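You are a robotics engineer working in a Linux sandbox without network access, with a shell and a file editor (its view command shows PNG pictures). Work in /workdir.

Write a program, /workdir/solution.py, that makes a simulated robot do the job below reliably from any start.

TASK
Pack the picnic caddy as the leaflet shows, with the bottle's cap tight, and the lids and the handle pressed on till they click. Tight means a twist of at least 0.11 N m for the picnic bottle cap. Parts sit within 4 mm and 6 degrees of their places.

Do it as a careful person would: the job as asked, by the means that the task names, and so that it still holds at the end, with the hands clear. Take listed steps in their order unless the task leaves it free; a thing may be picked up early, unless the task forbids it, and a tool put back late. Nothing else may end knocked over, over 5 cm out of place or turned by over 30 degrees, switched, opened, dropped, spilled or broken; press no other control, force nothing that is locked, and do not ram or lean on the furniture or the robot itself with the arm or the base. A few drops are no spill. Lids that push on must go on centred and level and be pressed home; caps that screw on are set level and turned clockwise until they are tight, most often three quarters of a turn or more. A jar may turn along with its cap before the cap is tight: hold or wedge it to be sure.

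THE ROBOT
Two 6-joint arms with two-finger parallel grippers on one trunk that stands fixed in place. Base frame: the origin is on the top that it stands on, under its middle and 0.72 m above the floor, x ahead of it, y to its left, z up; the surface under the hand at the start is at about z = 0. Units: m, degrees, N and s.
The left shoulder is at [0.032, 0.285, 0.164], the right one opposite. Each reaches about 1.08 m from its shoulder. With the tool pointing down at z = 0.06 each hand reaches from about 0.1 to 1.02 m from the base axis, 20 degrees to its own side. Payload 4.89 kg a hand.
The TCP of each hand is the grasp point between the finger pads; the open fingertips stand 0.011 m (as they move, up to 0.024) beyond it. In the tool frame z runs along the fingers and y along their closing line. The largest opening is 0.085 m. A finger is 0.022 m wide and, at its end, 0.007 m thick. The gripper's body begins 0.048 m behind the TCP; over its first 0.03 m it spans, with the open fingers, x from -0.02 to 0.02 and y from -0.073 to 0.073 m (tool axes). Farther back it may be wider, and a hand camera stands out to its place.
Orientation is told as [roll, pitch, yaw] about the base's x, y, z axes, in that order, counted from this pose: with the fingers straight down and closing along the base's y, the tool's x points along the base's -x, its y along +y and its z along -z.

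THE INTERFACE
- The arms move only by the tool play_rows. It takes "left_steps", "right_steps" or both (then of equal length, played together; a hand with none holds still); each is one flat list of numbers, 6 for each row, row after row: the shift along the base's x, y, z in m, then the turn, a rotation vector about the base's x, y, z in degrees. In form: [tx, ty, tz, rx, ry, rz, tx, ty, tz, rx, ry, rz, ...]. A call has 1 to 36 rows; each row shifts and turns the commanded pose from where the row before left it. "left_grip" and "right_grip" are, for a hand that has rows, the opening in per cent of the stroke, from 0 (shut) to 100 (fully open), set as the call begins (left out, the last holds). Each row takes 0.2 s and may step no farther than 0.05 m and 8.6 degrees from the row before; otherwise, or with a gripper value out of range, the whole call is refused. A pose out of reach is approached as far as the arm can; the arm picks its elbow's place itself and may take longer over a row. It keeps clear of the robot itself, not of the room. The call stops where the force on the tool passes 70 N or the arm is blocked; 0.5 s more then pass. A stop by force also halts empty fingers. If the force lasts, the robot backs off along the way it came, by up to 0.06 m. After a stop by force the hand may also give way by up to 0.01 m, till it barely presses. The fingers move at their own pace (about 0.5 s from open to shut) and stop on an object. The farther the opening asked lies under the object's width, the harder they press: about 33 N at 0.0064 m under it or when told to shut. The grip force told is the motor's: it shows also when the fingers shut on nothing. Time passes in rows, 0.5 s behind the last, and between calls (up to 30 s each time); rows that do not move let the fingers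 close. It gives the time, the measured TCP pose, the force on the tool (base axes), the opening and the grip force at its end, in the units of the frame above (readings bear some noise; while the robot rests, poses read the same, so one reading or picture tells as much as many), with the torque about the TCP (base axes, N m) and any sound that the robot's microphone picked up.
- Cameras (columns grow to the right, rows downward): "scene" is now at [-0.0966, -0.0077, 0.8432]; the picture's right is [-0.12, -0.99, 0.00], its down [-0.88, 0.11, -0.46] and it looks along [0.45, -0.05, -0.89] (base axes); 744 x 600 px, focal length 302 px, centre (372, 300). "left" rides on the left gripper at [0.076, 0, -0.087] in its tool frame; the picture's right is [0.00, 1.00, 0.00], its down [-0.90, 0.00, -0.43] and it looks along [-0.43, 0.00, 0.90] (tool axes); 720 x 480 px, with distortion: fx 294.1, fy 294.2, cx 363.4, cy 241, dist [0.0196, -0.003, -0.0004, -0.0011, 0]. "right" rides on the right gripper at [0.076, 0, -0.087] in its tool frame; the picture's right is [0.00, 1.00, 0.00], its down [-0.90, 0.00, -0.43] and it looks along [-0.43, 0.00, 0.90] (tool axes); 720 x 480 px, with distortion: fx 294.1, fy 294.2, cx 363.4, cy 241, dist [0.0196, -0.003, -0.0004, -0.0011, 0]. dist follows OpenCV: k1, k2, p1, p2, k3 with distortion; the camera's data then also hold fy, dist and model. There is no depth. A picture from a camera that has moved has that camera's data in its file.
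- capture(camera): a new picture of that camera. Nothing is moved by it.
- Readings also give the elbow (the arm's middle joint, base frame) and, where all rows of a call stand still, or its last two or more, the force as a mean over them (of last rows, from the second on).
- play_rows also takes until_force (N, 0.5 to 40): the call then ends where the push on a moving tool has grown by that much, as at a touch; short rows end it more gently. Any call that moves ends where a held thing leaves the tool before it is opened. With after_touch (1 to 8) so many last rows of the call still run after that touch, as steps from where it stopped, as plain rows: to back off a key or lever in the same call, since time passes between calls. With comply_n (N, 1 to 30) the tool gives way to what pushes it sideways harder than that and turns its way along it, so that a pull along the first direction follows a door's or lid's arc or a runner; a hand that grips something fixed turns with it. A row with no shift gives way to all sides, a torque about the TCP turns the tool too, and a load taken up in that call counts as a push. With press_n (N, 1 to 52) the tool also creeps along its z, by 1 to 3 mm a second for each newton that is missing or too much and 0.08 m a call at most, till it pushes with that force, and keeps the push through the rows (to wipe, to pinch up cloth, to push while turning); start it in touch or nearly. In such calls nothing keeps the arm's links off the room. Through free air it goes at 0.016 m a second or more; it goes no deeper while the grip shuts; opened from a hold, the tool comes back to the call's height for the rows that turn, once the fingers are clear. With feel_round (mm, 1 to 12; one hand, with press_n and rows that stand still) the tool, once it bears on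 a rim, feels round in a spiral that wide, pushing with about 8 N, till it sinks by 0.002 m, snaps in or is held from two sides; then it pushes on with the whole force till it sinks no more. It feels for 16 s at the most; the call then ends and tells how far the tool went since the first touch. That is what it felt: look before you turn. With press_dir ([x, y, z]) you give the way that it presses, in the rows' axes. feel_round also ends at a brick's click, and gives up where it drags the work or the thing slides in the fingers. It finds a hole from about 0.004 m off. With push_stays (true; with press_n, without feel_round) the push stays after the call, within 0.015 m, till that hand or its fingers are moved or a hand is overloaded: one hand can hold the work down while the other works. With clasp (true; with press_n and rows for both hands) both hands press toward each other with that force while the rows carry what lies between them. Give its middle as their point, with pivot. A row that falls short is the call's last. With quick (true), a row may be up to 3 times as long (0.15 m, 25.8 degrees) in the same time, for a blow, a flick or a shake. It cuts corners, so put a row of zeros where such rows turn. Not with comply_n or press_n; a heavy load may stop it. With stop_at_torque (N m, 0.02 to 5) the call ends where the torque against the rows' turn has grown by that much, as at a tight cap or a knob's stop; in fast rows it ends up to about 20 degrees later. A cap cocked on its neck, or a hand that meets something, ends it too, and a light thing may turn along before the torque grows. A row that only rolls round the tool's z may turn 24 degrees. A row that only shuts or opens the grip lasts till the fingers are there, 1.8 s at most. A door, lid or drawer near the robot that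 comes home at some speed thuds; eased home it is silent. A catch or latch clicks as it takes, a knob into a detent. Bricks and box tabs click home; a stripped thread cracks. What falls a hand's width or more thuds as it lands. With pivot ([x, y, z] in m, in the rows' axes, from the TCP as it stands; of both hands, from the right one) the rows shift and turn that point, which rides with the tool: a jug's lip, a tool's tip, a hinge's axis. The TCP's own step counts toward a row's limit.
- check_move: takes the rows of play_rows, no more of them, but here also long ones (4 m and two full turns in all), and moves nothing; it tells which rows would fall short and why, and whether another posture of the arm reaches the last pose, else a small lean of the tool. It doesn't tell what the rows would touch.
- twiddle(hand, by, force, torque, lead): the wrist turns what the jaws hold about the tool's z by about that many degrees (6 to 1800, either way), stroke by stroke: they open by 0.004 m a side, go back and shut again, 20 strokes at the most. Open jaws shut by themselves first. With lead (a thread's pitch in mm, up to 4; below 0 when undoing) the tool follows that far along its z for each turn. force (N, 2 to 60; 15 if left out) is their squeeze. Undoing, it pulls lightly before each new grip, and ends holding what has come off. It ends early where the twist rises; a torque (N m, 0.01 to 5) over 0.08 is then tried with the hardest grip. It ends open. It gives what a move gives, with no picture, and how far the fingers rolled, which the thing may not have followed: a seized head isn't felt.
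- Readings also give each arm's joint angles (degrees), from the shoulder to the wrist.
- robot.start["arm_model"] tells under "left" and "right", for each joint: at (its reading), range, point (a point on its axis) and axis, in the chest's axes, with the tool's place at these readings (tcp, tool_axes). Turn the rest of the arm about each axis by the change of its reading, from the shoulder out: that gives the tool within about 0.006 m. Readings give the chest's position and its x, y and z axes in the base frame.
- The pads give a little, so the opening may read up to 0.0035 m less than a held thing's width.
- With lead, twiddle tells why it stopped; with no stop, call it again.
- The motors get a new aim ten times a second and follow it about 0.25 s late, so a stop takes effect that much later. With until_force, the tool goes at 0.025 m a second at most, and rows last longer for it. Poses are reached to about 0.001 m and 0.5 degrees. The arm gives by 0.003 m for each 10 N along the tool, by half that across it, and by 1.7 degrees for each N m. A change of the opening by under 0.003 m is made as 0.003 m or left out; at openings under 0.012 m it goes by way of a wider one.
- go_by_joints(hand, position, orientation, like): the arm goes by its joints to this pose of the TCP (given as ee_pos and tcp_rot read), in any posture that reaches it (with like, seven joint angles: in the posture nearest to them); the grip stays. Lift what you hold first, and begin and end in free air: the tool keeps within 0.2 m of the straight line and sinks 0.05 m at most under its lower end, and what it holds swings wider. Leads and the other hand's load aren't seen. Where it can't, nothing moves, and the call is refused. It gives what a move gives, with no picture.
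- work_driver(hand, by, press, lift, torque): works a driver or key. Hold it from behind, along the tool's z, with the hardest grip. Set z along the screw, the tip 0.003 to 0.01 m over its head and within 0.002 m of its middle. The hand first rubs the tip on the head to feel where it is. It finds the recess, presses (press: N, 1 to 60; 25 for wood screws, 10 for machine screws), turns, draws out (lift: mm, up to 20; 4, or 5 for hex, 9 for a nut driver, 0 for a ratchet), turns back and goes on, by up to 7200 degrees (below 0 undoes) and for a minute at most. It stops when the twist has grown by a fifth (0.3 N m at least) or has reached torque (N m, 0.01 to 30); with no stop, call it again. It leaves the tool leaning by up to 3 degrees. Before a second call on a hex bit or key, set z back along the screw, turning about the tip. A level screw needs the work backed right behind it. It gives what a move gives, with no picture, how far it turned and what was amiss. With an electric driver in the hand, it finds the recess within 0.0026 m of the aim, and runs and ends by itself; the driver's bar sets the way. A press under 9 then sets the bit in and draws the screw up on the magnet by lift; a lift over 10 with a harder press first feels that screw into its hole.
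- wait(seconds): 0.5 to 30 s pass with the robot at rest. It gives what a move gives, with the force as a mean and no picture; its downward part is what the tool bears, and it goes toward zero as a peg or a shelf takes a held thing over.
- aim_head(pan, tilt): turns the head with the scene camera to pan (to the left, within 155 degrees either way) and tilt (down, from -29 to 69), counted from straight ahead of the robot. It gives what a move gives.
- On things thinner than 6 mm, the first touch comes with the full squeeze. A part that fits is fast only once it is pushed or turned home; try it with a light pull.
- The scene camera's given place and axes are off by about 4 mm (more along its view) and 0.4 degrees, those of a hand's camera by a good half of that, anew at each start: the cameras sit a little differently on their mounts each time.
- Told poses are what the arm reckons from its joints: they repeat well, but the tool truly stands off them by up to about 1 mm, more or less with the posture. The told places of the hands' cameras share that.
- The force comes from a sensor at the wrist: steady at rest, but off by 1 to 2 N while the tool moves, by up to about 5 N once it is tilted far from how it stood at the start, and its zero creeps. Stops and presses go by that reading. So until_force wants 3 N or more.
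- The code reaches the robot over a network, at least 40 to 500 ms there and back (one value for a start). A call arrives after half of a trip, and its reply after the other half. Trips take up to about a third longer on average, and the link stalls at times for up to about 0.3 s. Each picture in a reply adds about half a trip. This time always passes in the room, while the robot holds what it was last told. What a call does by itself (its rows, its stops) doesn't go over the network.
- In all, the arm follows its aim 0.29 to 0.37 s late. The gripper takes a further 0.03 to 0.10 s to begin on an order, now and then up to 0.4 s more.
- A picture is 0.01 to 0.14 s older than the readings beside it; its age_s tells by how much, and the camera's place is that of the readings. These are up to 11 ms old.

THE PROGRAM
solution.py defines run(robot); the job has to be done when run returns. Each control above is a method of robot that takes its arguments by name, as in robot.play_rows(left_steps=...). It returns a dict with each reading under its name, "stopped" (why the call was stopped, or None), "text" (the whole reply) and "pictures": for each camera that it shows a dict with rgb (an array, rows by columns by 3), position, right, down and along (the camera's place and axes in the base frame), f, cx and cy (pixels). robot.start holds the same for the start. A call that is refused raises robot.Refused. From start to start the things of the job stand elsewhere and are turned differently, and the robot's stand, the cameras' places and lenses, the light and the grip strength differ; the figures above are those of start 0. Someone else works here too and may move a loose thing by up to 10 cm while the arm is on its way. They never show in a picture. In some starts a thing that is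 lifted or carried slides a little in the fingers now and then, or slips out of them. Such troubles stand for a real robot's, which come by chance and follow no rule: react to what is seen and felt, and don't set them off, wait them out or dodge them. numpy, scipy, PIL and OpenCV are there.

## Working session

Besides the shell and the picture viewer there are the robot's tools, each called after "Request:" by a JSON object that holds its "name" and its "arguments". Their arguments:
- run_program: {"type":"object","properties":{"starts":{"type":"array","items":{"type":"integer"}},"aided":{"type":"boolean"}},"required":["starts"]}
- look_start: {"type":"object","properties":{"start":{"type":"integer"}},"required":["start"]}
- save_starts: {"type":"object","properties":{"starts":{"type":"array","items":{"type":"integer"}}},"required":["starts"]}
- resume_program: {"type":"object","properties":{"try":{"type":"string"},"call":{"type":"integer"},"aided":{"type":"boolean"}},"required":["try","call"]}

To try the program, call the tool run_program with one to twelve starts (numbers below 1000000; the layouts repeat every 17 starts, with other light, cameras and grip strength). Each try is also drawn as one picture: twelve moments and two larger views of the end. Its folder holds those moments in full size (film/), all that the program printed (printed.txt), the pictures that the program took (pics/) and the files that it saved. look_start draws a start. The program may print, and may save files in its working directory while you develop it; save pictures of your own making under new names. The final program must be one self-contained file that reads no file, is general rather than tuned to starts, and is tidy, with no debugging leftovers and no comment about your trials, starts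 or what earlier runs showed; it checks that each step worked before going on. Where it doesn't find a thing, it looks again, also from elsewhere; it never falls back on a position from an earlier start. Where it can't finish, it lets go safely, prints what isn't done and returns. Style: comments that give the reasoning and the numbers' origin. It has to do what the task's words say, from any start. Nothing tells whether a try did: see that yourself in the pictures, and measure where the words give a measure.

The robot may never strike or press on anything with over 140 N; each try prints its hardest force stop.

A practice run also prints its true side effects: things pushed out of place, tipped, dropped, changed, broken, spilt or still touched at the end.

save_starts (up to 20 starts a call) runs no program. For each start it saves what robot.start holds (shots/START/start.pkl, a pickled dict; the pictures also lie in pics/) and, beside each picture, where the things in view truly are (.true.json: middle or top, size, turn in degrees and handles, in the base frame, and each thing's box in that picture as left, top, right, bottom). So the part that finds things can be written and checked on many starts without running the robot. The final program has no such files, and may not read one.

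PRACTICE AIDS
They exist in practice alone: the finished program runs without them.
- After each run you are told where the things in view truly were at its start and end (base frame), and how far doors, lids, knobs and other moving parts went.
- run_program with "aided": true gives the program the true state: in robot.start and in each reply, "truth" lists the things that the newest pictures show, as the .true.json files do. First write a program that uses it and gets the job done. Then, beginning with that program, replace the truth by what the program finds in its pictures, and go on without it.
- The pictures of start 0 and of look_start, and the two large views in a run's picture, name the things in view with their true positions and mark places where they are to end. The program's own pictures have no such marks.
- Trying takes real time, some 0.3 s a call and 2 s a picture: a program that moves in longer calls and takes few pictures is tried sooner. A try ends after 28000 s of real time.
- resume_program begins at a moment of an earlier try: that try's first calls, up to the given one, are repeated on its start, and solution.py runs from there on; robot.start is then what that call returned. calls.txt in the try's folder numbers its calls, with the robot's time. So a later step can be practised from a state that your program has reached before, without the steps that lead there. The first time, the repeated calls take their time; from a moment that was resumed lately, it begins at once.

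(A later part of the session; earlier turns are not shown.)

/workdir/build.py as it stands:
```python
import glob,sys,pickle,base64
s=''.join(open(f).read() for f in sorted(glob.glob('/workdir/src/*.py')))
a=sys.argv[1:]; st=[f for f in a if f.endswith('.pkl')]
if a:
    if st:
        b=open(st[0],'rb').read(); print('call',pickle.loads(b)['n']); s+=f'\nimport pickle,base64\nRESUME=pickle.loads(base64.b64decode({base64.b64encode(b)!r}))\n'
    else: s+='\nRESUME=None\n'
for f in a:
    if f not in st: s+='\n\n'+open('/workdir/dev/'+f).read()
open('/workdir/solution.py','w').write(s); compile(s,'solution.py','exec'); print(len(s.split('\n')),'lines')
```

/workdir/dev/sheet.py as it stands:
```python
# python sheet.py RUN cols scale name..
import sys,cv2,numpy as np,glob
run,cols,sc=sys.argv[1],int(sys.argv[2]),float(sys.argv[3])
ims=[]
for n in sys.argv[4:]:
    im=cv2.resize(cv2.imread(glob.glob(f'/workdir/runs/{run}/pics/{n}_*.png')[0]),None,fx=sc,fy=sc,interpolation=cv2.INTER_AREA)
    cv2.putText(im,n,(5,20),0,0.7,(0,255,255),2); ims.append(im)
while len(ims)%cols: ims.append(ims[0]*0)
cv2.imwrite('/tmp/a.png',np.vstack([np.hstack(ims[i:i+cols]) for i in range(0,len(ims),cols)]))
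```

Request:
{"name": "run_program", "arguments": {"starts": [222,223,224,225,226,229]}}

```text
start 222: the program ran to its end; ended at 817 s after 440 calls; force stops 0; side effects: none; picture: runs/044_start222/film.png
truly, at the start (base frame, m): picnic caddy middle [0.409, -0.218, 0.018], turned -178.0 degrees; small picnic tub middle [0.12, -0.075, 0.025], turned 101.0 degrees; medium picnic tub middle [0.349, 0.121, 0.03], turned -72.0 degrees; large picnic tub middle [0.421, 0.303, 0.035], turned 23.0 degrees; picnic bottle middle [0.581, -0.327, 0.083], turned -168.0 degrees; picnic beaker middle [0.175, -0.519, 0.034], turned 170.0 degrees; picnic beaker middle [0.52, -0.04, 0.034], turned -69.0 degrees; picnic fork middle [0.282, -0.556, 0.074], turned -90.0 degrees; picnic spoon middle [0.278, -0.504, 0.073], turned -90.0 degrees; small tub lid middle [0.47, 0.097, 0.007], turned -95.0 degrees; medium tub lid middle [0.328, -0.052, 0.007], turned -73.0 degrees; large tub lid middle [0.253, 0.118, 0.007], turned 6.0 degrees; picnic bottle cap middle [0.182, -0.323, 0.011], turned -147.0 degrees; caddy handle middle [0.42, -0.55, 0.108], turned -90.0 degrees; leaflet middle [0.681, 0.017, 0.133], turned -91.0 degrees; picnic gift box middle [0.71, -0.7, 0.105], turned -86.0 degrees
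truly, at the end (base frame, m): picnic caddy middle [0.409, -0.218, 0.018], turned -178.0 degrees; medium picnic tub middle [0.407, -0.175, 0.036], turned -89.0 degrees; large picnic tub middle [0.328, -0.178, 0.041], turned -23.0 degrees; picnic bottle middle [0.492, -0.255, 0.089], turned -168.0 degrees; picnic beaker middle [0.331, -0.261, 0.077], turned -68.0 degrees; picnic beaker middle [0.331, -0.261, 0.04], turned -77.0 degrees; picnic fork middle [0.433, -0.269, 0.075], turned -178.0 degrees; picnic spoon middle [0.389, -0.269, 0.074], turned -177.0 degrees; small tub lid middle [0.487, -0.172, 0.053], turned -154.0 degrees; medium tub lid middle [0.407, -0.175, 0.063], turned -41.0 degrees; large tub lid middle [0.328, -0.178, 0.073], turned -11.0 degrees; picnic bottle cap middle [0.492, -0.255, 0.165], turned -110.0 degrees; caddy handle middle [0.409, -0.218, 0.11], turned -178.0 degrees
Setback: the large tub has slipped out of the fingers.
The caddy is packed.

start 223: the program ran to its end; ended at 912 s after 410 calls; force stops 0; side effects: none; picture: runs/044_start223/film.png
truly, at the start (base frame, m): picnic caddy middle [0.37, 0.005, 0.018], turned 176.0 degrees; small picnic tub middle [0.215, -0.136, 0.025], turned 15.0 degrees; medium picnic tub middle [0.392, 0.465, 0.03], turned -51.0 degrees; large picnic tub middle [0.353, 0.281, 0.035], turned -25.0 degrees; picnic beaker middle [0.558, -0.292, 0.034], turned -50.0 degrees; picnic beaker middle [0.21, 0.162, 0.034], turned 81.0 degrees; picnic fork middle [0.282, -0.406, 0.074], turned -90.0 degrees; picnic spoon middle [0.278, -0.354, 0.073], turned -90.0 degrees; small tub lid middle [0.445, 0.294, 0.007], turned 113.0 degrees; medium tub lid middle [0.278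, 0.425, 0.007], turned -129.0 degrees; large tub lid middle [0.219, 0.264, 0.007], turned -47.0 degrees; picnic bottle cap middle [0.145, -0.301, 0.011], turned 32.0 degrees; caddy handle middle [0.42, -0.4, 0.108], turned -90.0 degrees; leaflet middle [0.67, 0.256, 0.133], turned -91.0 degrees
truly, at the end (base frame, m): picnic caddy middle [0.37, 0.005, 0.018], turned 176.0 degrees; small picnic tub middle [0.454, 0.041, 0.031], turned -129.0 degrees; medium picnic tub middle [0.375, 0.048, 0.036], turned -74.0 degrees; large picnic tub middle [0.294, 0.054, 0.041], turned -78.0 degrees; picnic bottle middle [0.448, -0.041, 0.089], turned -22.0 degrees; picnic beaker middle [0.287, -0.03, 0.04], turned -53.0 degrees; picnic beaker middle [0.288, -0.03, 0.077], turned 73.0 degrees; picnic fork middle [0.388, -0.047, 0.075], turned 176.0 degrees; picnic spoon middle [0.345, -0.044, 0.074], turned 176.0 degrees; small tub lid middle [0.454, 0.041, 0.053], turned 49.0 degrees; medium tub lid middle [0.375, 0.048, 0.063], turned -103.0 degrees; large tub lid middle [0.294, 0.054, 0.073], turned -55.0 degrees; picnic bottle cap middle [0.448, -0.041, 0.165], turned 100.0 degrees; caddy handle middle [0.37, 0.005, 0.11], turned 176.0 degrees
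Setback: the beaker is not where it was.
The caddy is packed.

start 224: the program ran to its end; ended at 763 s after 377 calls; force stops 0; side effects: none; picture: runs/044_start224/film.png
truly, at the start (base frame, m): picnic caddy middle [0.319, -0.044, 0.018], turned 10.0 degrees; small picnic tub middle [0.429, 0.129, 0.025], turned 90.0 degrees; medium picnic tub middle [0.346, 0.328, 0.03], turned 117.0 degrees; large picnic tub middle [0.305, 0.138, 0.035], turned -92.0 degrees; picnic bottle middle [0.424, -0.203, 0.083], turned -100.0 degrees; picnic beaker middle [0.511, 0.047, 0.034], turned 131.0 degrees; picnic fork middle [0.282, -0.456, 0.074], turned -90.0 degrees; picnic spoon middle [0.278, -0.404, 0.073], turned -90.0 degrees; small tub lid middle [0.505, 0.223, 0.007], turned 86.0 degrees; medium tub lid middle [0.18, 0.139, 0.007], turned 2.0 degrees; large tub lid middle [0.173, 0.296, 0.007], turned 1.0 degrees; picnic bottle cap middle [0.315, -0.29, 0.011], turned 23.0 degrees; caddy handle middle [0.42, -0.45, 0.108], turned -90.0 degrees; leaflet middle [0.668, 0.211, 0.133], turned -92.0 degrees
truly, at the end (base frame, m): picnic caddy middle [0.319, -0.044, 0.018], turned 10.0 degrees; small picnic tub middle [0.247, -0.1, 0.031], turned -140.0 degrees; medium picnic tub middle [0.327, -0.086, 0.036], turned 17.0 degrees; large picnic tub middle [0.406, -0.073, 0.041], turned -132.0 degrees; picnic bottle middle [0.234, -0.017, 0.089], turned -35.0 degrees; picnic beaker middle [0.39, 0.009, 0.077], turned 176.0 degrees; picnic beaker middle [0.39, 0.008, 0.04], turned 121.0 degrees; picnic fork middle [0.29, 0.001, 0.075], turned 10.0 degrees; picnic spoon middle [0.332, 0.009, 0.074], turned 10.0 degrees; small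 tub lid middle [0.247, -0.1, 0.053], turned 156.0 degrees; medium tub lid middle [0.327, -0.086, 0.063], turned 81.0 degrees; large tub lid middle [0.406, -0.073, 0.073], turned -29.0 degrees; picnic bottle cap middle [0.234, -0.017, 0.165], turned 76.0 degrees; caddy handle middle [0.319, -0.044, 0.11], turned 9.0 degrees
The caddy is packed.

start 225: the program ran to its end; ended at 1079 s after 515 calls; force stops 0; side effects: none; picture: runs/044_start225/film.png
truly, at the start (base frame, m): picnic caddy middle [0.395, 0.264, 0.018], turned -6.0 degrees; small picnic tub middle [0.17, 0.254, 0.025], turned 141.0 degrees; medium picnic tub middle [0.428, 0.574, 0.03], turned 4.0 degrees; large picnic tub middle [0.304, 0.6, 0.035], turned -153.0 degrees; picnic bottle middle [0.568, 0.073, 0.083], turned -24.0 degrees; picnic beaker middle [0.143, 0.08, 0.034], turned 9.0 degrees; picnic beaker middle [0.44, 0.058, 0.034], turned 38.0 degrees; picnic fork middle [0.282, -0.156, 0.074], turned -90.0 degrees; picnic spoon middle [0.278, -0.104, 0.073], turned -90.0 degrees; small tub lid middle [0.307, 0.402, 0.007], turned 172.0 degrees; medium tub lid middle [0.201, 0.382, 0.007], turned 106.0 degrees; large tub lid middle [0.111, 0.553, 0.007], turned -154.0 degrees; picnic bottle cap middle [0.14, -0.112, 0.011], turned -34.0 degrees; caddy handle middle [0.42, -0.15, 0.108], turned -90.0 degrees; leaflet middle [0.664, 0.384, 0.133], turned -86.0 degrees
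truly, at the end (base frame, m): picnic caddy middle [0.395, 0.264, 0.018], turned -6.0 degrees; medium picnic tub middle [0.392, 0.222, 0.036], turned 70.0 degrees; large picnic tub middle [0.471, 0.214, 0.041], turned 153.0 degrees; picnic bottle middle [0.321, 0.312, 0.089], turned 44.0 degrees; picnic beaker middle [0.48, 0.297, 0.04], turned 42.0 degrees; picnic beaker middle [0.48, 0.297, 0.077], turned 58.0 degrees; picnic fork middle [0.378, 0.316, 0.075], turned -6.0 degrees; picnic spoon middle [0.422, 0.313, 0.074], turned -6.0 degrees; small tub lid middle [0.312, 0.228, 0.053], turned -15.0 degrees; medium tub lid middle [0.392, 0.222, 0.063], turned 52.0 degrees; large tub lid middle [0.471, 0.214, 0.073], turned 71.0 degrees; picnic bottle cap middle [0.321, 0.312, 0.165], turned -29.0 degrees; caddy handle middle [0.395, 0.264, 0.11], turned -5.0 degrees
The caddy is packed.

start 226: the program ran to its end; ended at 1090 s after 580 calls; force stops 0; side effects: none; picture: runs/044_start226/film.png
truly, at the start (base frame, m): picnic caddy middle [0.365, -0.232, 0.018], turned -87.0 degrees; small picnic tub middle [0.442, -0.007, 0.025], turned -122.0 degrees; medium picnic tub middle [0.476, 0.235, 0.03], turned -132.0 degrees; large picnic tub middle [0.28, 0.221, 0.035], turned -96.0 degrees; picnic bottle middle [0.589, -0.24, 0.083], turned 175.0 degrees; picnic beaker middle [0.428, -0.439, 0.034], turned 164.0 degrees; picnic beaker middle [0.421, 0.125, 0.034], turned -132.0 degrees; small tub lid middle [0.08, -0.1, 0.007], turned -27.0 degrees; medium tub lid middle [0.198, -0.116, 0.007], turned 1.0 degrees; large tub lid middle [0.299, 0.013, 0.007], turned -52.0 degrees; picnic bottle cap middle [0.145, -0.226, 0.011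], turned 89.0 degrees; leaflet middle [0.663, 0.043, 0.133], turned -82.0 degrees; picnic gift box middle [0.71, -0.7, 0.105], turned -86.0 degrees
truly, at the end (base frame, m): picnic caddy middle [0.365, -0.232, 0.018], turned -87.0 degrees; medium picnic tub middle [0.323, -0.234, 0.036], turned -120.0 degrees; large picnic tub middle [0.327, -0.316, 0.041], turned -53.0 degrees; picnic bottle middle [0.401, -0.15, 0.089], turned -27.0 degrees; picnic beaker middle [0.409, -0.31, 0.04], turned 168.0 degrees; picnic beaker middle [0.409, -0.311, 0.077], turned -133.0 degrees; picnic fork middle [0.414, -0.207, 0.075], turned -87.0 degrees; picnic spoon middle [0.415, -0.252, 0.074], turned -87.0 degrees; small tub lid middle [0.318, -0.155, 0.053], turned -175.0 degrees; medium tub lid middle [0.323, -0.234, 0.063], turned 53.0 degrees; large tub lid middle [0.327, -0.316, 0.073], turned 12.0 degrees; picnic bottle cap middle [0.401, -0.15, 0.165], turned 134.0 degrees; caddy handle middle [0.365, -0.232, 0.11], turned 93.0 degrees
Setback: the bottle has slipped out of the fingers.
Setback: the handle has slipped out of the fingers.
The caddy is packed.

start 229: the program ran to its end; ended at 767 s after 394 calls; force stops 0; side effects: none; picture: runs/044_start229/film.png
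truly, at the start (base frame, m): picnic caddy middle [0.278, -0.11, 0.018], turned -179.0 degrees; small picnic tub middle [0.332, 0.043, 0.025], turned 12.0 degrees; medium picnic tub middle [0.296, 0.282, 0.03], turned 171.0 degrees; large picnic tub middle [0.441, 0.048, 0.035], turned -162.0 degrees; picnic bottle middle [0.539, -0.272, 0.083], turned -11.0 degrees; picnic beaker middle [0.348, 0.193, 0.034], turned -135.0 degrees; small tub lid middle [0.41, 0.299, 0.007], turned -84.0 degrees; medium tub lid middle [0.485, 0.203, 0.007], turned -103.0 degrees; large tub lid middle [0.42, 0.384, 0.007], turned 77.0 degrees; picnic bottle cap middle [0.545, -0.474, 0.011], turned 150.0 degrees; caddy handle middle [0.42, -0.4, 0.108], turned -90.0 degrees; leaflet middle [0.667, 0.264, 0.133], turned -92.0 degrees; tumbler shipping case middle [0.7, -1.04, 0.068], turned -87.0 degrees; picnic gift box middle [0.71, -0.55, 0.105], turned -86.0 degrees
truly, at the end (base frame, m): picnic caddy middle [0.278, -0.11, 0.018], turned -179.0 degrees; small picnic tub middle [0.359, -0.068, 0.031], turned -28.0 degrees; medium picnic tub middle [0.278, -0.069, 0.036], turned 147.0 degrees; large picnic tub middle [0.198, -0.069, 0.041], turned -151.0 degrees; picnic bottle middle [0.36, -0.149, 0.089], turned -27.0 degrees; picnic beaker middle [0.199, -0.153, 0.077], turned -123.0 degrees; picnic beaker middle [0.199, -0.152, 0.04], turned -174.0 degrees; picnic fork middle [0.301, -0.161, 0.075], turned -180.0 degrees; picnic spoon middle [0.257, -0.161, 0.074], turned -179.0 degrees; small tub lid middle [0.359, -0.068, 0.053], turned 58.0 degrees; medium tub lid middle [0.278, -0.069, 0.063], turned -132.0 degrees; large tub lid middle [0.198, -0.069, 0.073], turned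 58.0 degrees; picnic bottle cap middle [0.36, -0.149, 0.165], turned -139.0 degrees; caddy handle middle [0.278, -0.11, 0.11], turned -180.0 degrees
The caddy is packed.
```

```bash
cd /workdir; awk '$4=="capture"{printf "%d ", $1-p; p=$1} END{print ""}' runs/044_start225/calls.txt
```

```text
5 3 3 3 3 3 3 3 3 3 3 3 3 3 3 3 3 3 3 3 3 3 3 3 3 3 3 3 3 3 3 3 3 3 3 3 3 3 3 3 3 3 3 3 3 3 3 3 3 5 2 6 2 7 4 2 6 2 7 4 2 24 4 2 6 2 7 4 2 6 2 7 4 2 6 2 7 4 2 6 2 10 2 7 4 2 6 2 7 4 2 6 2 7 4 2 6 2 7 4 2 7 2 7 2 23 2 6 2 7 2 23 2 6 2 13 2 6 2 
```

View /workdir/runs/044_start225/film.png

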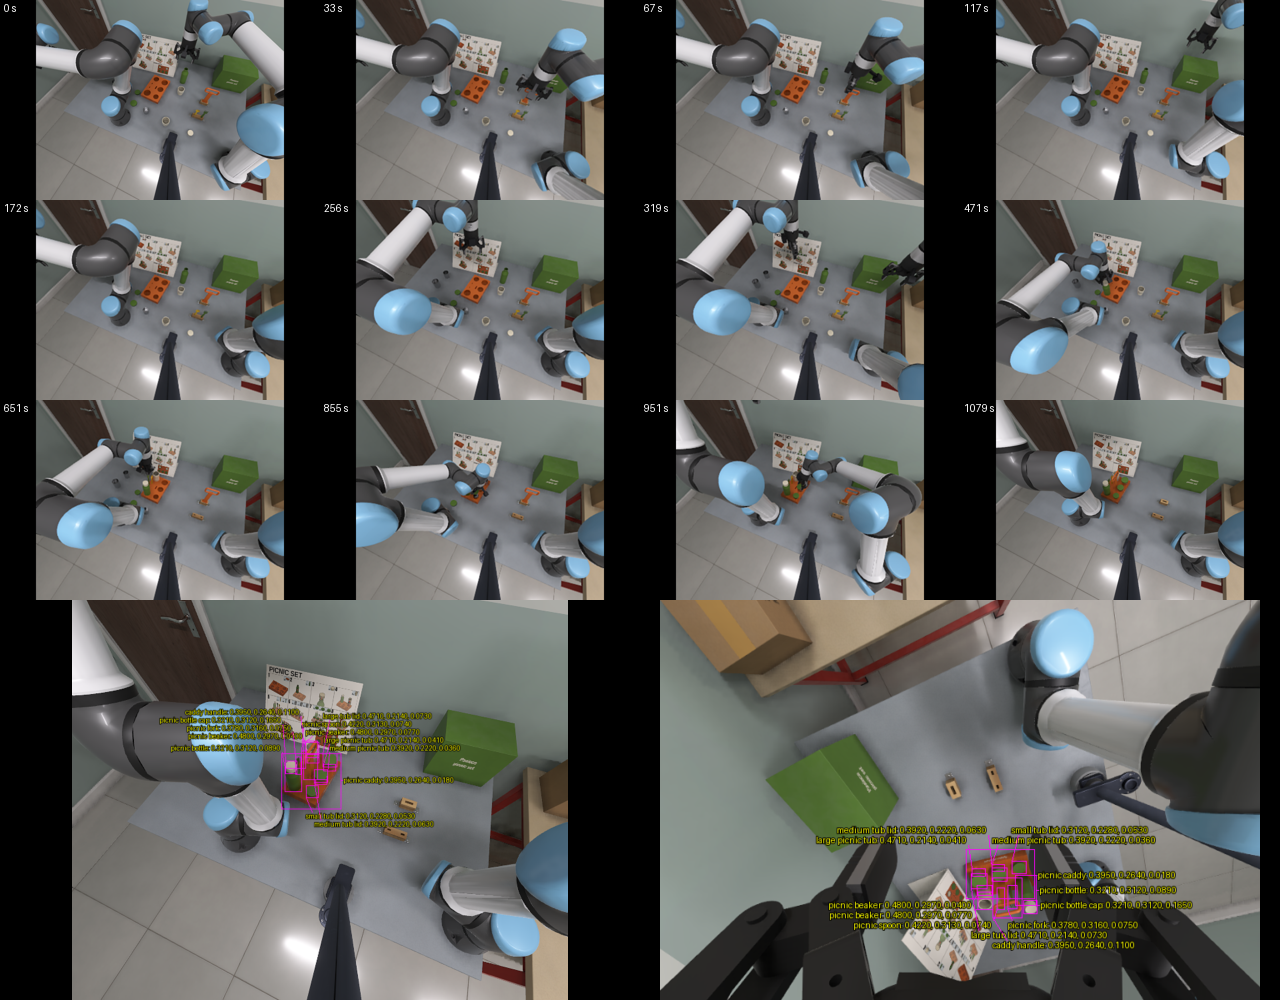

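Request:
{"name": "run_program", "arguments": {"starts": [227,228,230,231,232,234]}}

```text
start 227: the program ran to its end; ended at 2941 s after 2073 calls; force stops 0; side effects: none; picture: runs/045_start227/film.png
truly, at the start (base frame, m): picnic caddy middle [0.466, -0.039, 0.018], turned 89.0 degrees; small picnic tub middle [0.2, 0.204, 0.025], turned 16.0 degrees; medium picnic tub middle [0.294, 0.364, 0.03], turned 9.0 degrees; large picnic tub middle [0.346, 0.268, 0.035], turned 20.0 degrees; picnic bottle middle [0.234, 0.022, 0.083], turned -75.0 degrees; picnic beaker middle [0.156, -0.097, 0.034], turned -7.0 degrees; picnic beaker middle [0.493, 0.204, 0.034], turned 86.0 degrees; picnic fork middle [0.282, -0.356, 0.074], turned -90.0 degrees; picnic spoon middle [0.278, -0.304, 0.073], turned -90.0 degrees; small tub lid middle [0.516, 0.321, 0.007], turned -157.0 degrees; medium tub lid middle [0.292, 0.135, 0.007], turned -150.0 degrees; large tub lid middle [0.403, 0.139, 0.007], turned -118.0 degrees; picnic bottle cap middle [0.339, 0.049, 0.011], turned 172.0 degrees; caddy handle middle [0.42, -0.35, 0.108], turned -90.0 degrees; leaflet middle [0.666, 0.318, 0.133], turned -92.0 degrees
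truly, at the end (base frame, m): picnic caddy middle [0.466, -0.039, 0.018], turned 89.0 degrees; small picnic tub middle [0.509, -0.119, 0.031], turned -135.0 degrees; medium picnic tub middle [0.509, -0.04, 0.036], turned -12.0 degrees; large picnic tub middle [0.51, 0.04, 0.041], turned 59.0 degrees; picnic bottle middle [0.425, -0.117, 0.089], turned -127.0 degrees; picnic beaker middle [0.426, 0.043, 0.04], turned 12.0 degrees; picnic beaker middle [0.425, 0.043, 0.077], turned 86.0 degrees; picnic fork middle [0.415, -0.06, 0.075], turned 89.0 degrees; picnic spoon middle [0.413, -0.016, 0.074], turned 89.0 degrees; small tub lid middle [0.509, -0.119, 0.053], turned 68.0 degrees; medium tub lid middle [0.509, -0.04, 0.063], turned 149.0 degrees; large tub lid middle [0.51, 0.04, 0.073], turned -171.0 degrees; picnic bottle cap middle [0.425, -0.117, 0.165], turned 140.0 degrees; caddy handle middle [0.394, -0.332, 0.035], turned -123.0 degrees
Setback: the beaker is not where it was.
Setback: the handle does not go into its place.
Setback: the handle does not go into its place.
Setback: the handle does not go into its place.
Setback: the handle does not go into its place.
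Setback: the handle does not go into its place.
Setback: the handle does not go into its place.
Setback: the handle does not go into its place.
Not done: pack the handle, press the handle home.

start 228: the program ran to its end; ended at 721 s after 387 calls; force stops 0; side effects: none; picture: runs/045_start228/film.png
truly, at the start (base frame, m): picnic caddy middle [0.316, -0.027, 0.018], turned 175.0 degrees; small picnic tub middle [0.401, 0.105, 0.025], turned 163.0 degrees; medium picnic tub middle [0.507, 0.244, 0.03], turned 52.0 degrees; large picnic tub middle [0.531, -0.044, 0.035], turned 55.0 degrees; picnic bottle middle [0.516, -0.259, 0.083], turned 32.0 degrees; picnic beaker middle [0.334, 0.204, 0.034], turned -5.0 degrees; picnic fork middle [0.282, -0.356, 0.074], turned -90.0 degrees; picnic spoon middle [0.278, -0.304, 0.073], turned -90.0 degrees; small tub lid middle [0.402, 0.32, 0.007], turned -59.0 degrees; medium tub lid middle [0.312, 0.333, 0.007], turned -178.0 degrees; large tub lid middle [0.121, 0.158, 0.007], turned -29.0 degrees; picnic bottle cap middle [0.499, -0.345, 0.011], turned 43.0 degrees; caddy handle middle [0.42, -0.35, 0.108], turned -90.0 degrees; leaflet middle [0.679, 0.253, 0.133], turned -94.0 degrees; picnic gift box middle [0.71, -0.5, 0.105], turned -86.0 degrees
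truly, at the end (base frame, m): picnic caddy middle [0.316, -0.027, 0.018], turned 175.0 degrees; small picnic tub middle [0.4, 0.008, 0.031], turned -61.0 degrees; medium picnic tub middle [0.32, 0.016, 0.036], turned 28.0 degrees; large picnic tub middle [0.241, 0.023, 0.041], turned 180.0 degrees; picnic bottle middle [0.394, -0.073, 0.089], turned 73.0 degrees; picnic beaker middle [0.232, -0.06, 0.077], turned -179.0 degrees; picnic beaker middle [0.232, -0.06, 0.04], turned -50.0 degrees; picnic fork middle [0.334, -0.079, 0.075], turned 175.0 degrees; picnic spoon middle [0.29, -0.076, 0.074], turned 175.0 degrees; small tub lid middle [0.4, 0.008, 0.053], turned -104.0 degrees; medium tub lid middle [0.32, 0.016, 0.063], turned -153.0 degrees; large tub lid middle [0.241, 0.023, 0.073], turned -33.0 degrees; picnic bottle cap middle [0.394, -0.073, 0.165], turned 59.0 degrees; caddy handle middle [0.316, -0.027, 0.11], turned 175.0 degrees
The caddy is packed.

start 230: the program ran to its end; ended at 878 s after 388 calls; force stops 0; side effects: none; picture: runs/045_start230/film.png
truly, at the start (base frame, m): picnic caddy middle [0.287, 0.027, 0.018], turned -2.0 degrees; small picnic tub middle [0.258, 0.444, 0.025], turned 157.0 degrees; medium picnic tub middle [0.489, 0.088, 0.03], turned 112.0 degrees; large picnic tub middle [0.477, -0.126, 0.035], turned -71.0 degrees; picnic bottle middle [0.581, -0.108, 0.083], turned 43.0 degrees; picnic beaker middle [0.32, -0.175, 0.034], turned 148.0 degrees; picnic beaker middle [0.509, 0.19, 0.034], turned -51.0 degrees; picnic fork middle [0.282, -0.356, 0.074], turned -90.0 degrees; picnic spoon middle [0.278, -0.304, 0.073], turned -90.0 degrees; small tub lid middle [0.339, 0.168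, 0.007], turned -108.0 degrees; medium tub lid middle [0.134, 0.291, 0.007], turned -68.0 degrees; large tub lid middle [0.494, 0.414, 0.007], turned -107.0 degrees; picnic bottle cap middle [0.172, -0.247, 0.011], turned 22.0 degrees; caddy handle middle [0.42, -0.35, 0.108], turned -90.0 degrees; picnic gift box middle [0.71, -0.5, 0.105], turned -86.0 degrees; leaflet middle [0.687, 0.227, 0.133], turned -95.0 degrees
truly, at the end (base frame, m): picnic caddy middle [0.287, 0.027, 0.018], turned -2.0 degrees; small picnic tub middle [0.206, -0.014, 0.031], turned 55.0 degrees; medium picnic tub middle [0.286, -0.015, 0.036], turned 79.0 degrees; large picnic tub middle [0.366, -0.02, 0.041], turned 57.0 degrees; picnic bottle middle [0.209, 0.069, 0.089], turned 45.0 degrees; picnic beaker middle [0.369, 0.065, 0.04], turned -174.0 degrees; picnic beaker middle [0.369, 0.065, 0.077], turned -82.0 degrees; picnic fork middle [0.267, 0.079, 0.075], turned -2.0 degrees; picnic spoon middle [0.31, 0.077, 0.074], turned -2.0 degrees; small tub lid middle [0.206, -0.014, 0.053], turned 49.0 degrees; medium tub lid middle [0.286, -0.015, 0.063], turned -79.0 degrees; large tub lid middle [0.366, -0.02, 0.073], turned -129.0 degrees; picnic bottle cap middle [0.209, 0.069, 0.165], turned 2.0 degrees; caddy handle middle [0.287, 0.027, 0.11], turned -2.0 degrees
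The caddy is packed.

start 231: the program ran to its end; ended at 838 s after 394 calls; force stops 0; side effects: none; picture: runs/045_start231/film.png
truly, at the start (base frame, m): picnic caddy middle [0.358, -0.074, 0.018], turned -92.0 degrees; small picnic tub middle [0.387, 0.228, 0.025], turned -34.0 degrees; medium picnic tub middle [0.482, 0.13, 0.03], turned -119.0 degrees; large picnic tub middle [0.523, -0.037, 0.035], turned -144.0 degrees; picnic bottle middle [0.546, -0.255, 0.083], turned 149.0 degrees; picnic beaker middle [0.212, -0.019, 0.034], turned 170.0 degrees; picnic beaker middle [0.428, 0.388, 0.034], turned -22.0 degrees; small tub lid middle [0.207, 0.125, 0.007], turned 13.0 degrees; medium tub lid middle [0.609, -0.116, 0.007], turned -169.0 degrees; large tub lid middle [0.301, 0.299, 0.007], turned 4.0 degrees; picnic bottle cap middle [0.637, -0.366, 0.011], turned -1.0 degrees; caddy handle middle [0.42, -0.45, 0.108], turned -90.0 degrees; leaflet middle [0.703, 0.165, 0.133], turned -94.0 degrees; picnic gift box middle [0.71, -0.6, 0.105], turned -86.0 degrees
truly, at the end (base frame, m): picnic caddy middle [0.358, -0.074, 0.018], turned -92.0 degrees; small picnic tub middle [0.319, 0.006, 0.031], turned -7.0 degrees; medium picnic tub middle [0.316, -0.072, 0.036], turned -131.0 degrees; large picnic tub middle [0.313, -0.152, 0.041], turned -128.0 degrees; picnic bottle middle [0.402, 0.003, 0.089], turned 155.0 degrees; picnic beaker middle [0.395, -0.156, 0.04], turned 108.0 degrees; picnic beaker middle [0.395, -0.156, 0.077], turned -137.0 degrees; picnic fork middle [0.409, -0.055, 0.075], turned -92.0 degrees; picnic spoon middle [0.409, -0.098, 0.074], turned -92.0 degrees; small tub lid middle [0.319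, 0.006, 0.053], turned 38.0 degrees; medium tub lid middle [0.316, -0.072, 0.063], turned 128.0 degrees; large tub lid middle [0.313, -0.152, 0.073], turned 63.0 degrees; picnic bottle cap middle [0.402, 0.003, 0.165], turned 89.0 degrees; caddy handle middle [0.358, -0.074, 0.11], turned -92.0 degrees
Setback: the beaker is not where it was.
The caddy is packed.

start 232: the program ran to its end; ended at 1106 s after 521 calls; force stops 0; side effects: none; picture: runs/045_start232/film.png
truly, at the start (base frame, m): picnic caddy middle [0.355, -0.07, 0.018], turned -16.0 degrees; small picnic tub middle [0.388, 0.104, 0.025], turned 157.0 degrees; medium picnic tub middle [0.413, 0.349, 0.03], turned -118.0 degrees; large picnic tub middle [0.092, 0.234, 0.035], turned 32.0 degrees; picnic bottle middle [0.122, 0.024, 0.083], turned -129.0 degrees; picnic beaker middle [0.558, -0.143, 0.034], turned 59.0 degrees; picnic beaker middle [0.362, 0.214, 0.034], turned 111.0 degrees; picnic spoon middle [0.228, -0.354, 0.073], turned -90.0 degrees; small tub lid middle [0.481, 0.193, 0.007], turned 67.0 degrees; medium tub lid middle [0.218, 0.11, 0.007], turned -75.0 degrees; large tub lid middle [0.179, 0.23, 0.007], turned -4.0 degrees; picnic bottle cap middle [0.423, -0.272, 0.011], turned -132.0 degrees; caddy handle middle [0.37, -0.4, 0.108], turned -90.0 degrees; leaflet middle [0.636, 0.225, 0.133], turned -93.0 degrees; picnic gift box middle [0.66, -0.55, 0.105], turned -86.0 degrees
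truly, at the end (base frame, m): picnic caddy middle [0.355, -0.07, 0.018], turned -16.0 degrees; medium picnic tub middle [0.344, -0.112, 0.036], turned 170.0 degrees; large picnic tub middle [0.421, -0.133, 0.041], turned -33.0 degrees; picnic bottle middle [0.289, -0.009, 0.089], turned -109.0 degrees; picnic beaker middle [0.444, -0.053, 0.077], turned 63.0 degrees; picnic beaker middle [0.443, -0.053, 0.04], turned 73.0 degrees; picnic fork middle [0.347, -0.016, 0.075], turned -16.0 degrees; picnic spoon middle [0.39, -0.027, 0.074], turned -16.0 degrees; small tub lid middle [0.267, -0.09, 0.053], turned 101.0 degrees; medium tub lid middle [0.344, -0.112, 0.063], turned -21.0 degrees; large tub lid middle [0.421, -0.133, 0.073], turned -40.0 degrees; picnic bottle cap middle [0.289, -0.009, 0.165], turned -154.0 degrees; caddy handle middle [0.355, -0.07, 0.11], turned -15.0 degrees
Setback: the beaker has slipped out of the fingers.
Setback: the small tub is not where it was.
Setback: the medium tub has slipped out of the fingers.
Setback: the medium tub has slipped out of the fingers.
Setback: the large tub has slipped out of the fingers.
The caddy is packed.

start 234: the program ran to its end; ended at 819 s after 389 calls; force stops 0; side effects: none; picture: runs/045_start234/film.png
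truly, at the start (base frame, m): picnic caddy middle [0.361, 0.029, 0.018], turned 179.0 degrees; small picnic tub middle [0.237, -0.1, 0.025], turned 21.0 degrees; medium picnic tub middle [0.134, 0.08, 0.03], turned -110.0 degrees; large picnic tub middle [0.302, 0.384, 0.035], turned -107.0 degrees; picnic bottle middle [0.518, -0.215, 0.027], turned 70.0 degrees; picnic beaker middle [0.494, -0.135, 0.034], turned 166.0 degrees; picnic beaker middle [0.346, 0.161, 0.034], turned 172.0 degrees; picnic spoon middle [0.228, -0.354, 0.073], turned -90.0 degrees; small tub lid middle [0.28, 0.257, 0.007], turned -105.0 degrees; medium tub lid middle [0.53, -0.079, 0.007], turned -90.0 degrees; picnic bottle cap middle [0.454, -0.304, 0.011], turned 84.0 degrees; caddy handle middle [0.37, -0.4, 0.108], turned -90.0 degrees; leaflet middle [0.622, 0.244, 0.133], turned -86.0 degrees
truly, at the end (base frame, m): picnic caddy middle [0.361, 0.029, 0.018], turned 179.0 degrees; medium picnic tub middle [0.362, 0.072, 0.036], turned -51.0 degrees; large picnic tub middle [0.283, 0.074, 0.041], turned -39.0 degrees; picnic bottle middle [0.44, -0.011, 0.089], turned 117.0 degrees; picnic beaker middle [0.281, -0.01, 0.077], turned -146.0 degrees; picnic beaker middle [0.281, -0.01, 0.04], turned 131.0 degrees; picnic fork middle [0.382, -0.021, 0.075], turned 179.0 degrees; picnic spoon middle [0.338, -0.021, 0.074], turned 179.0 degrees; small tub lid middle [0.443, 0.07, 0.053], turned 64.0 degrees; medium tub lid middle [0.362, 0.072, 0.063], turned 49.0 degrees; large tub lid middle [0.283, 0.074, 0.073], turned -65.0 degrees; picnic bottle cap middle [0.44, -0.011, 0.165], turned 84.0 degrees; caddy handle middle [0.361, 0.029, 0.11], turned 179.0 degrees
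The caddy is packed.
```

```bash
cd /workdir; awk '$4=="capture"{printf "%d:%d ", $1,$2} END{print ""}' runs/045_start227/calls.txt | tr ' ' '\n' | tail -75 | tr '\n' ' '; echo; ls runs/045_start227/pics | grep png | tail -75 | tr '\n' ' '; python build.py hook.py
```

```text
242:462 247:472 249:473 256:491 258:494 265:505 271:520 273:522 279:532 281:534 288:546 293:559 295:561 301:570 303:573 310:585 314:590 316:591 322:604 324:607 331:616 333:619 345:640 347:641 353:651 355:654 366:671 368:673 374:682 376:685 389:709 391:711 397:725 399:729 406:739 408:742 485:843 487:846 635:1039 637:1041 644:1050 646:1053 723:1154 725:1157 873:1349 875:1352 882:1361 884:1364 961:1464 963:1467 1111:1662 1113:1665 1120:1674 1122:1676 1199:1778 1201:1780 1349:1976 1351:1979 1358:1988 1360:1990 1437:2094 1439:2096 1587:2291 1589:2294 1596:2305 1598:2308 1675:2408 1677:2411 1825:2605 1827:2607 1834:2616 1836:2619 1913:2719 1915:2722  
181_right.png 184_right.png 1891_right.png 1893_right.png 1900_right.png 1902_right.png 191_right.png 197_left.png 1980_right.png 1982_right.png 200_left.png 203_left.png 207_left.png 211_left.png 213_left.png 219_left.png 222_left.png 229_left.png 235_right.png 237_right.png 243_right.png 245_right.png 253_right.png 257_right.png 259_right.png 266_right.png 268_right.png 275_right.png 281_right.png 283_right.png 290_right.png 293_right.png 300_right.png 307_right.png 309_right.png 315_right.png 317_right.png 324_right.png 330_left.png 332_left.png 338_left.png 340_left.png 348_left.png 352_left.png 354_left.png 360_left.png 362_left.png 370_left.png 372_left.png 384_left.png 386_left.png 393_left.png 395_left.png 406_left.png 408_left.png 415_left.png 417_left.png 430_right.png 432_right.png 439_right.png 441_right.png 448_right.png 450_right.png 529_right.png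 531_right.png 683_right.png 685_right.png 693_right.png 695_right.png 773_right.png 775_right.png 926_right.png 928_right.png 936_right.png 938_right.png 2188 lines
```

View /workdir/runs/045_start227/film.png

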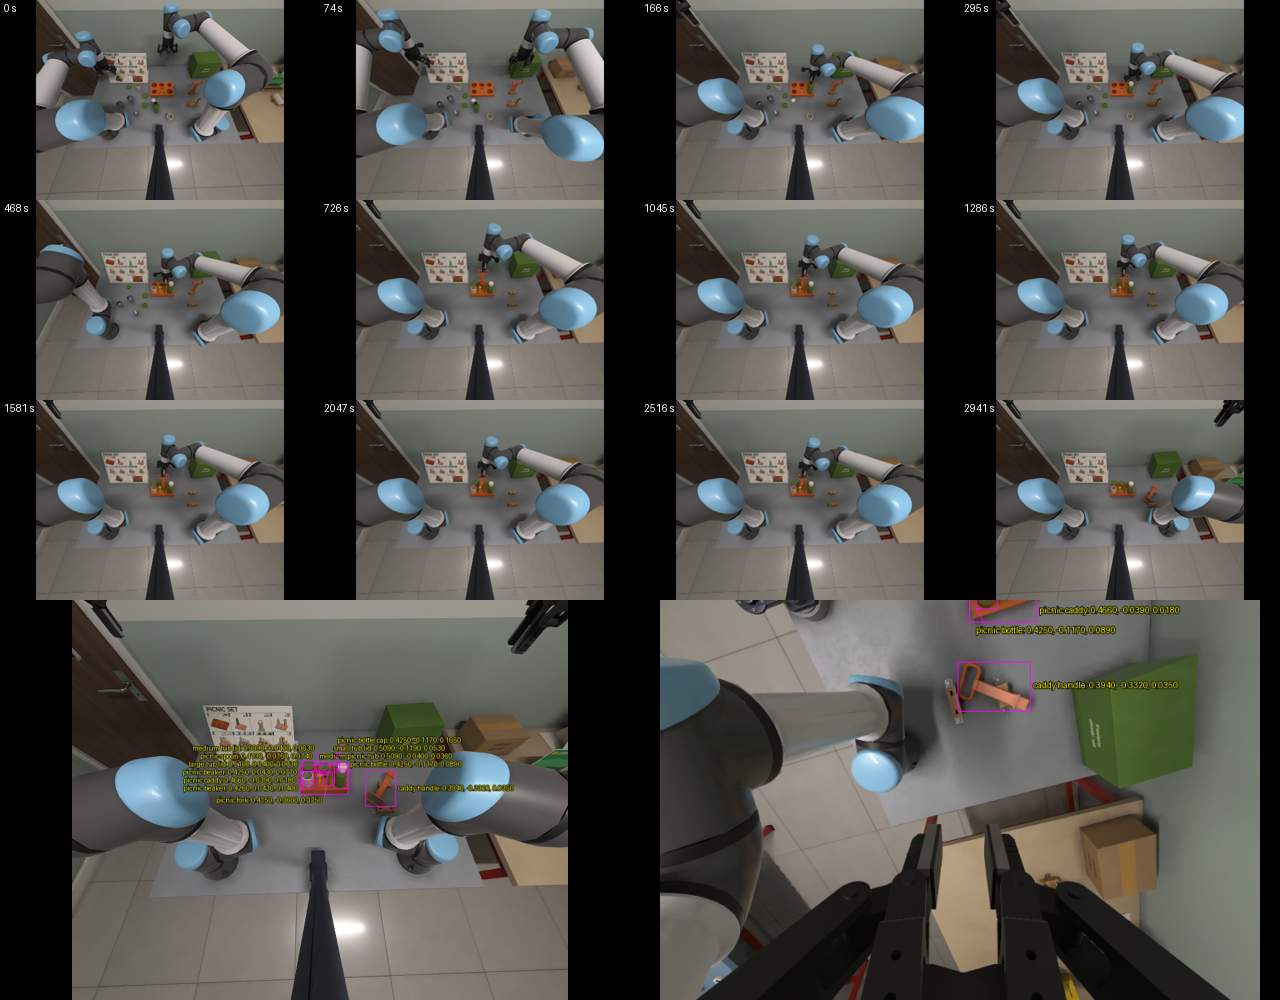

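```bash
cd /workdir && python dev/sheet.py 045_start227 2 1.0 441 448 450 529 683 1982
```

```text
(no output)
```

View /tmp/a.png

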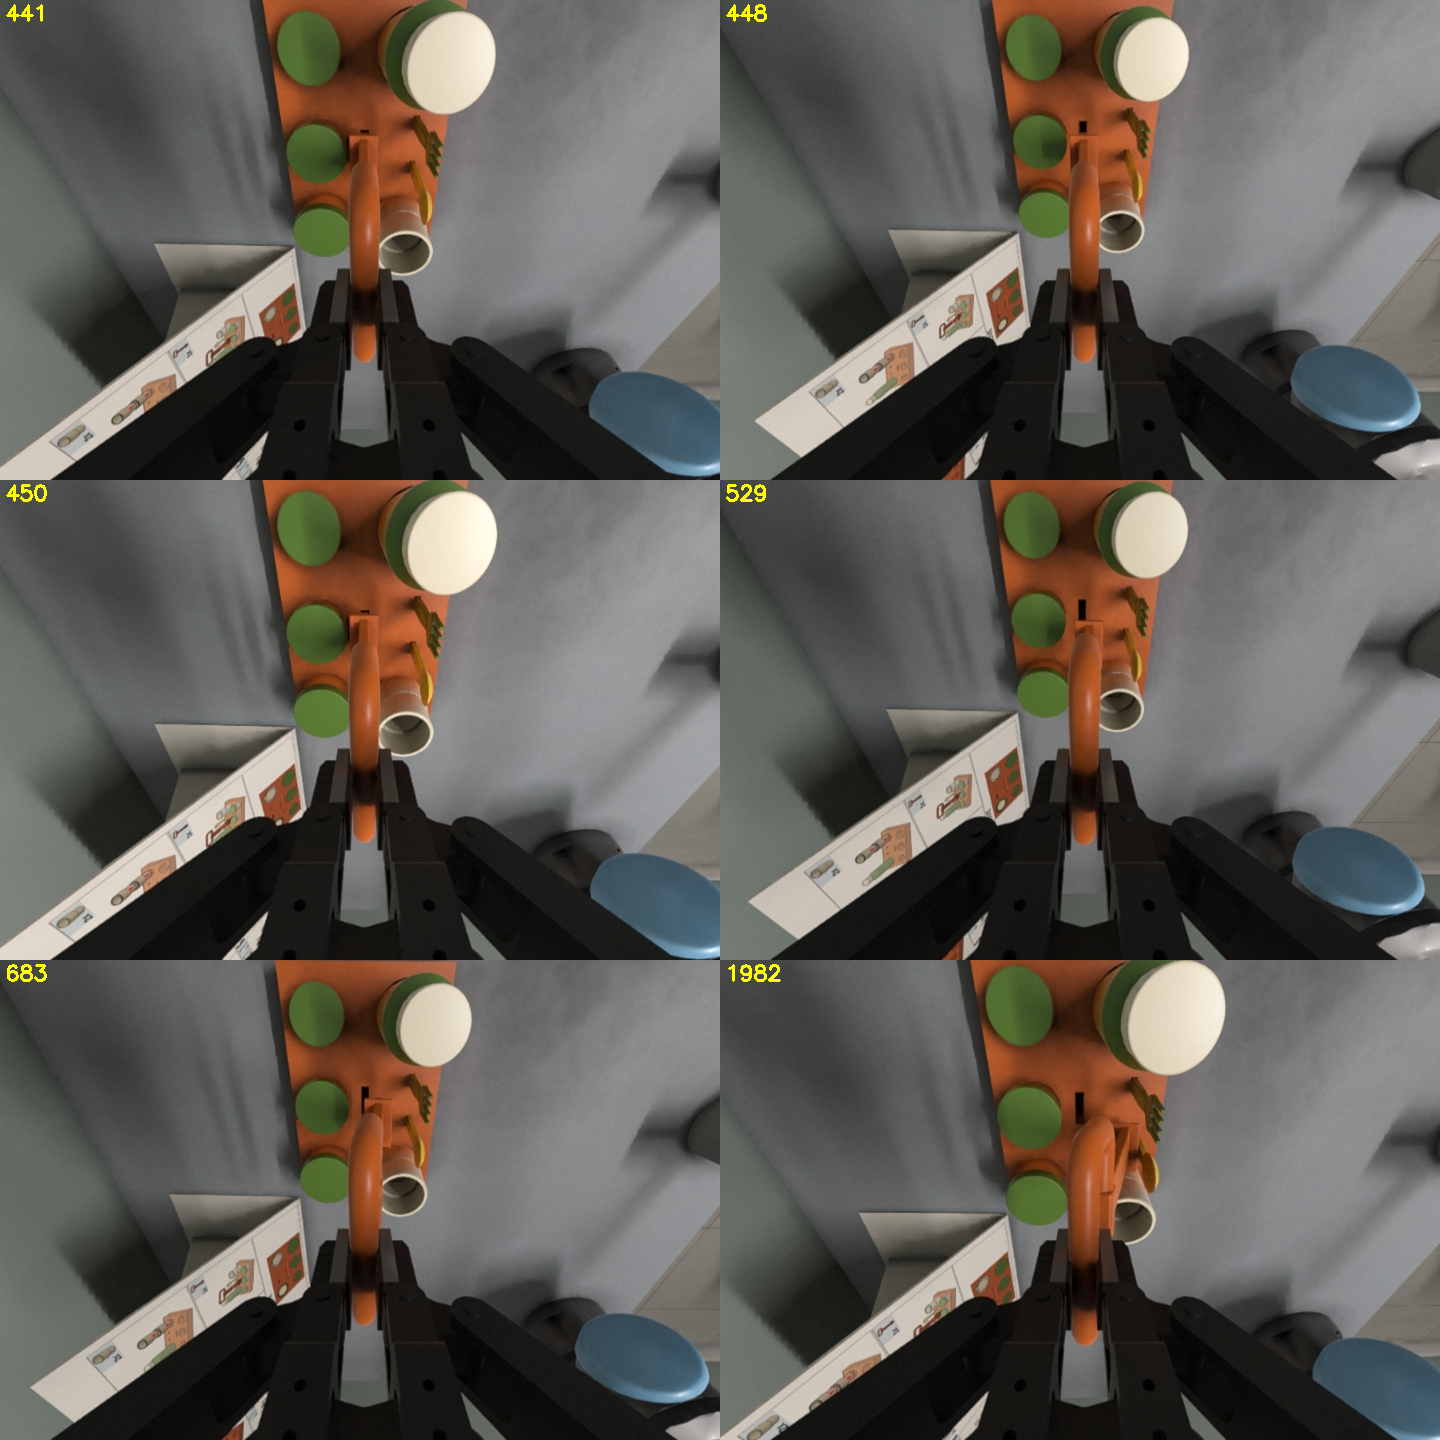

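Request:
{"name": "run_program", "arguments": {"starts": [227], "aided": true}}

```text
start 227: the program ran to its end; ended at 721 s after 382 calls; force stops 0; side effects: none; picture: runs/046_start227/film.png
truly, at the start (base frame, m): picnic caddy middle [0.466, -0.039, 0.018], turned 89.0 degrees; small picnic tub middle [0.2, 0.204, 0.025], turned 16.0 degrees; medium picnic tub middle [0.294, 0.364, 0.03], turned 9.0 degrees; large picnic tub middle [0.346, 0.268, 0.035], turned 20.0 degrees; picnic bottle middle [0.234, 0.022, 0.083], turned -75.0 degrees; picnic beaker middle [0.156, -0.097, 0.034], turned -7.0 degrees; picnic beaker middle [0.493, 0.204, 0.034], turned 86.0 degrees; picnic fork middle [0.282, -0.356, 0.074], turned -90.0 degrees; picnic spoon middle [0.278, -0.304, 0.073], turned -90.0 degrees; small tub lid middle [0.516, 0.321, 0.007], turned -157.0 degrees; medium tub lid middle [0.292, 0.135, 0.007], turned -150.0 degrees; large tub lid middle [0.403, 0.139, 0.007], turned -118.0 degrees; picnic bottle cap middle [0.339, 0.049, 0.011], turned 172.0 degrees; caddy handle middle [0.42, -0.35, 0.108], turned -90.0 degrees; leaflet middle [0.666, 0.318, 0.133], turned -92.0 degrees
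truly, at the end (base frame, m): picnic caddy middle [0.466, -0.039, 0.018], turned 89.0 degrees; small picnic tub middle [0.509, -0.119, 0.031], turned -135.0 degrees; medium picnic tub middle [0.51, -0.038, 0.036], turned -12.0 degrees; large picnic tub middle [0.51, 0.041, 0.041], turned -55.0 degrees; picnic bottle middle [0.426, -0.117, 0.089], turned -119.0 degrees; picnic beaker middle [0.426, 0.041, 0.04], turned -33.0 degrees; picnic beaker middle [0.426, 0.041, 0.077], turned 46.0 degrees; picnic fork middle [0.416, -0.06, 0.075], turned 89.0 degrees; picnic spoon middle [0.418, -0.017, 0.074], turned 89.0 degrees; small tub lid middle [0.509, -0.119, 0.053], turned 65.0 degrees; medium tub lid middle [0.51, -0.038, 0.063], turned 150.0 degrees; large tub lid middle [0.51, 0.041, 0.073], turned -169.0 degrees; picnic bottle cap middle [0.426, -0.117, 0.165], turned 154.0 degrees; caddy handle middle [0.466, -0.039, 0.11], turned 89.0 degrees
The caddy is packed.
calls 382 shots 84 sim 721s real 655s
```

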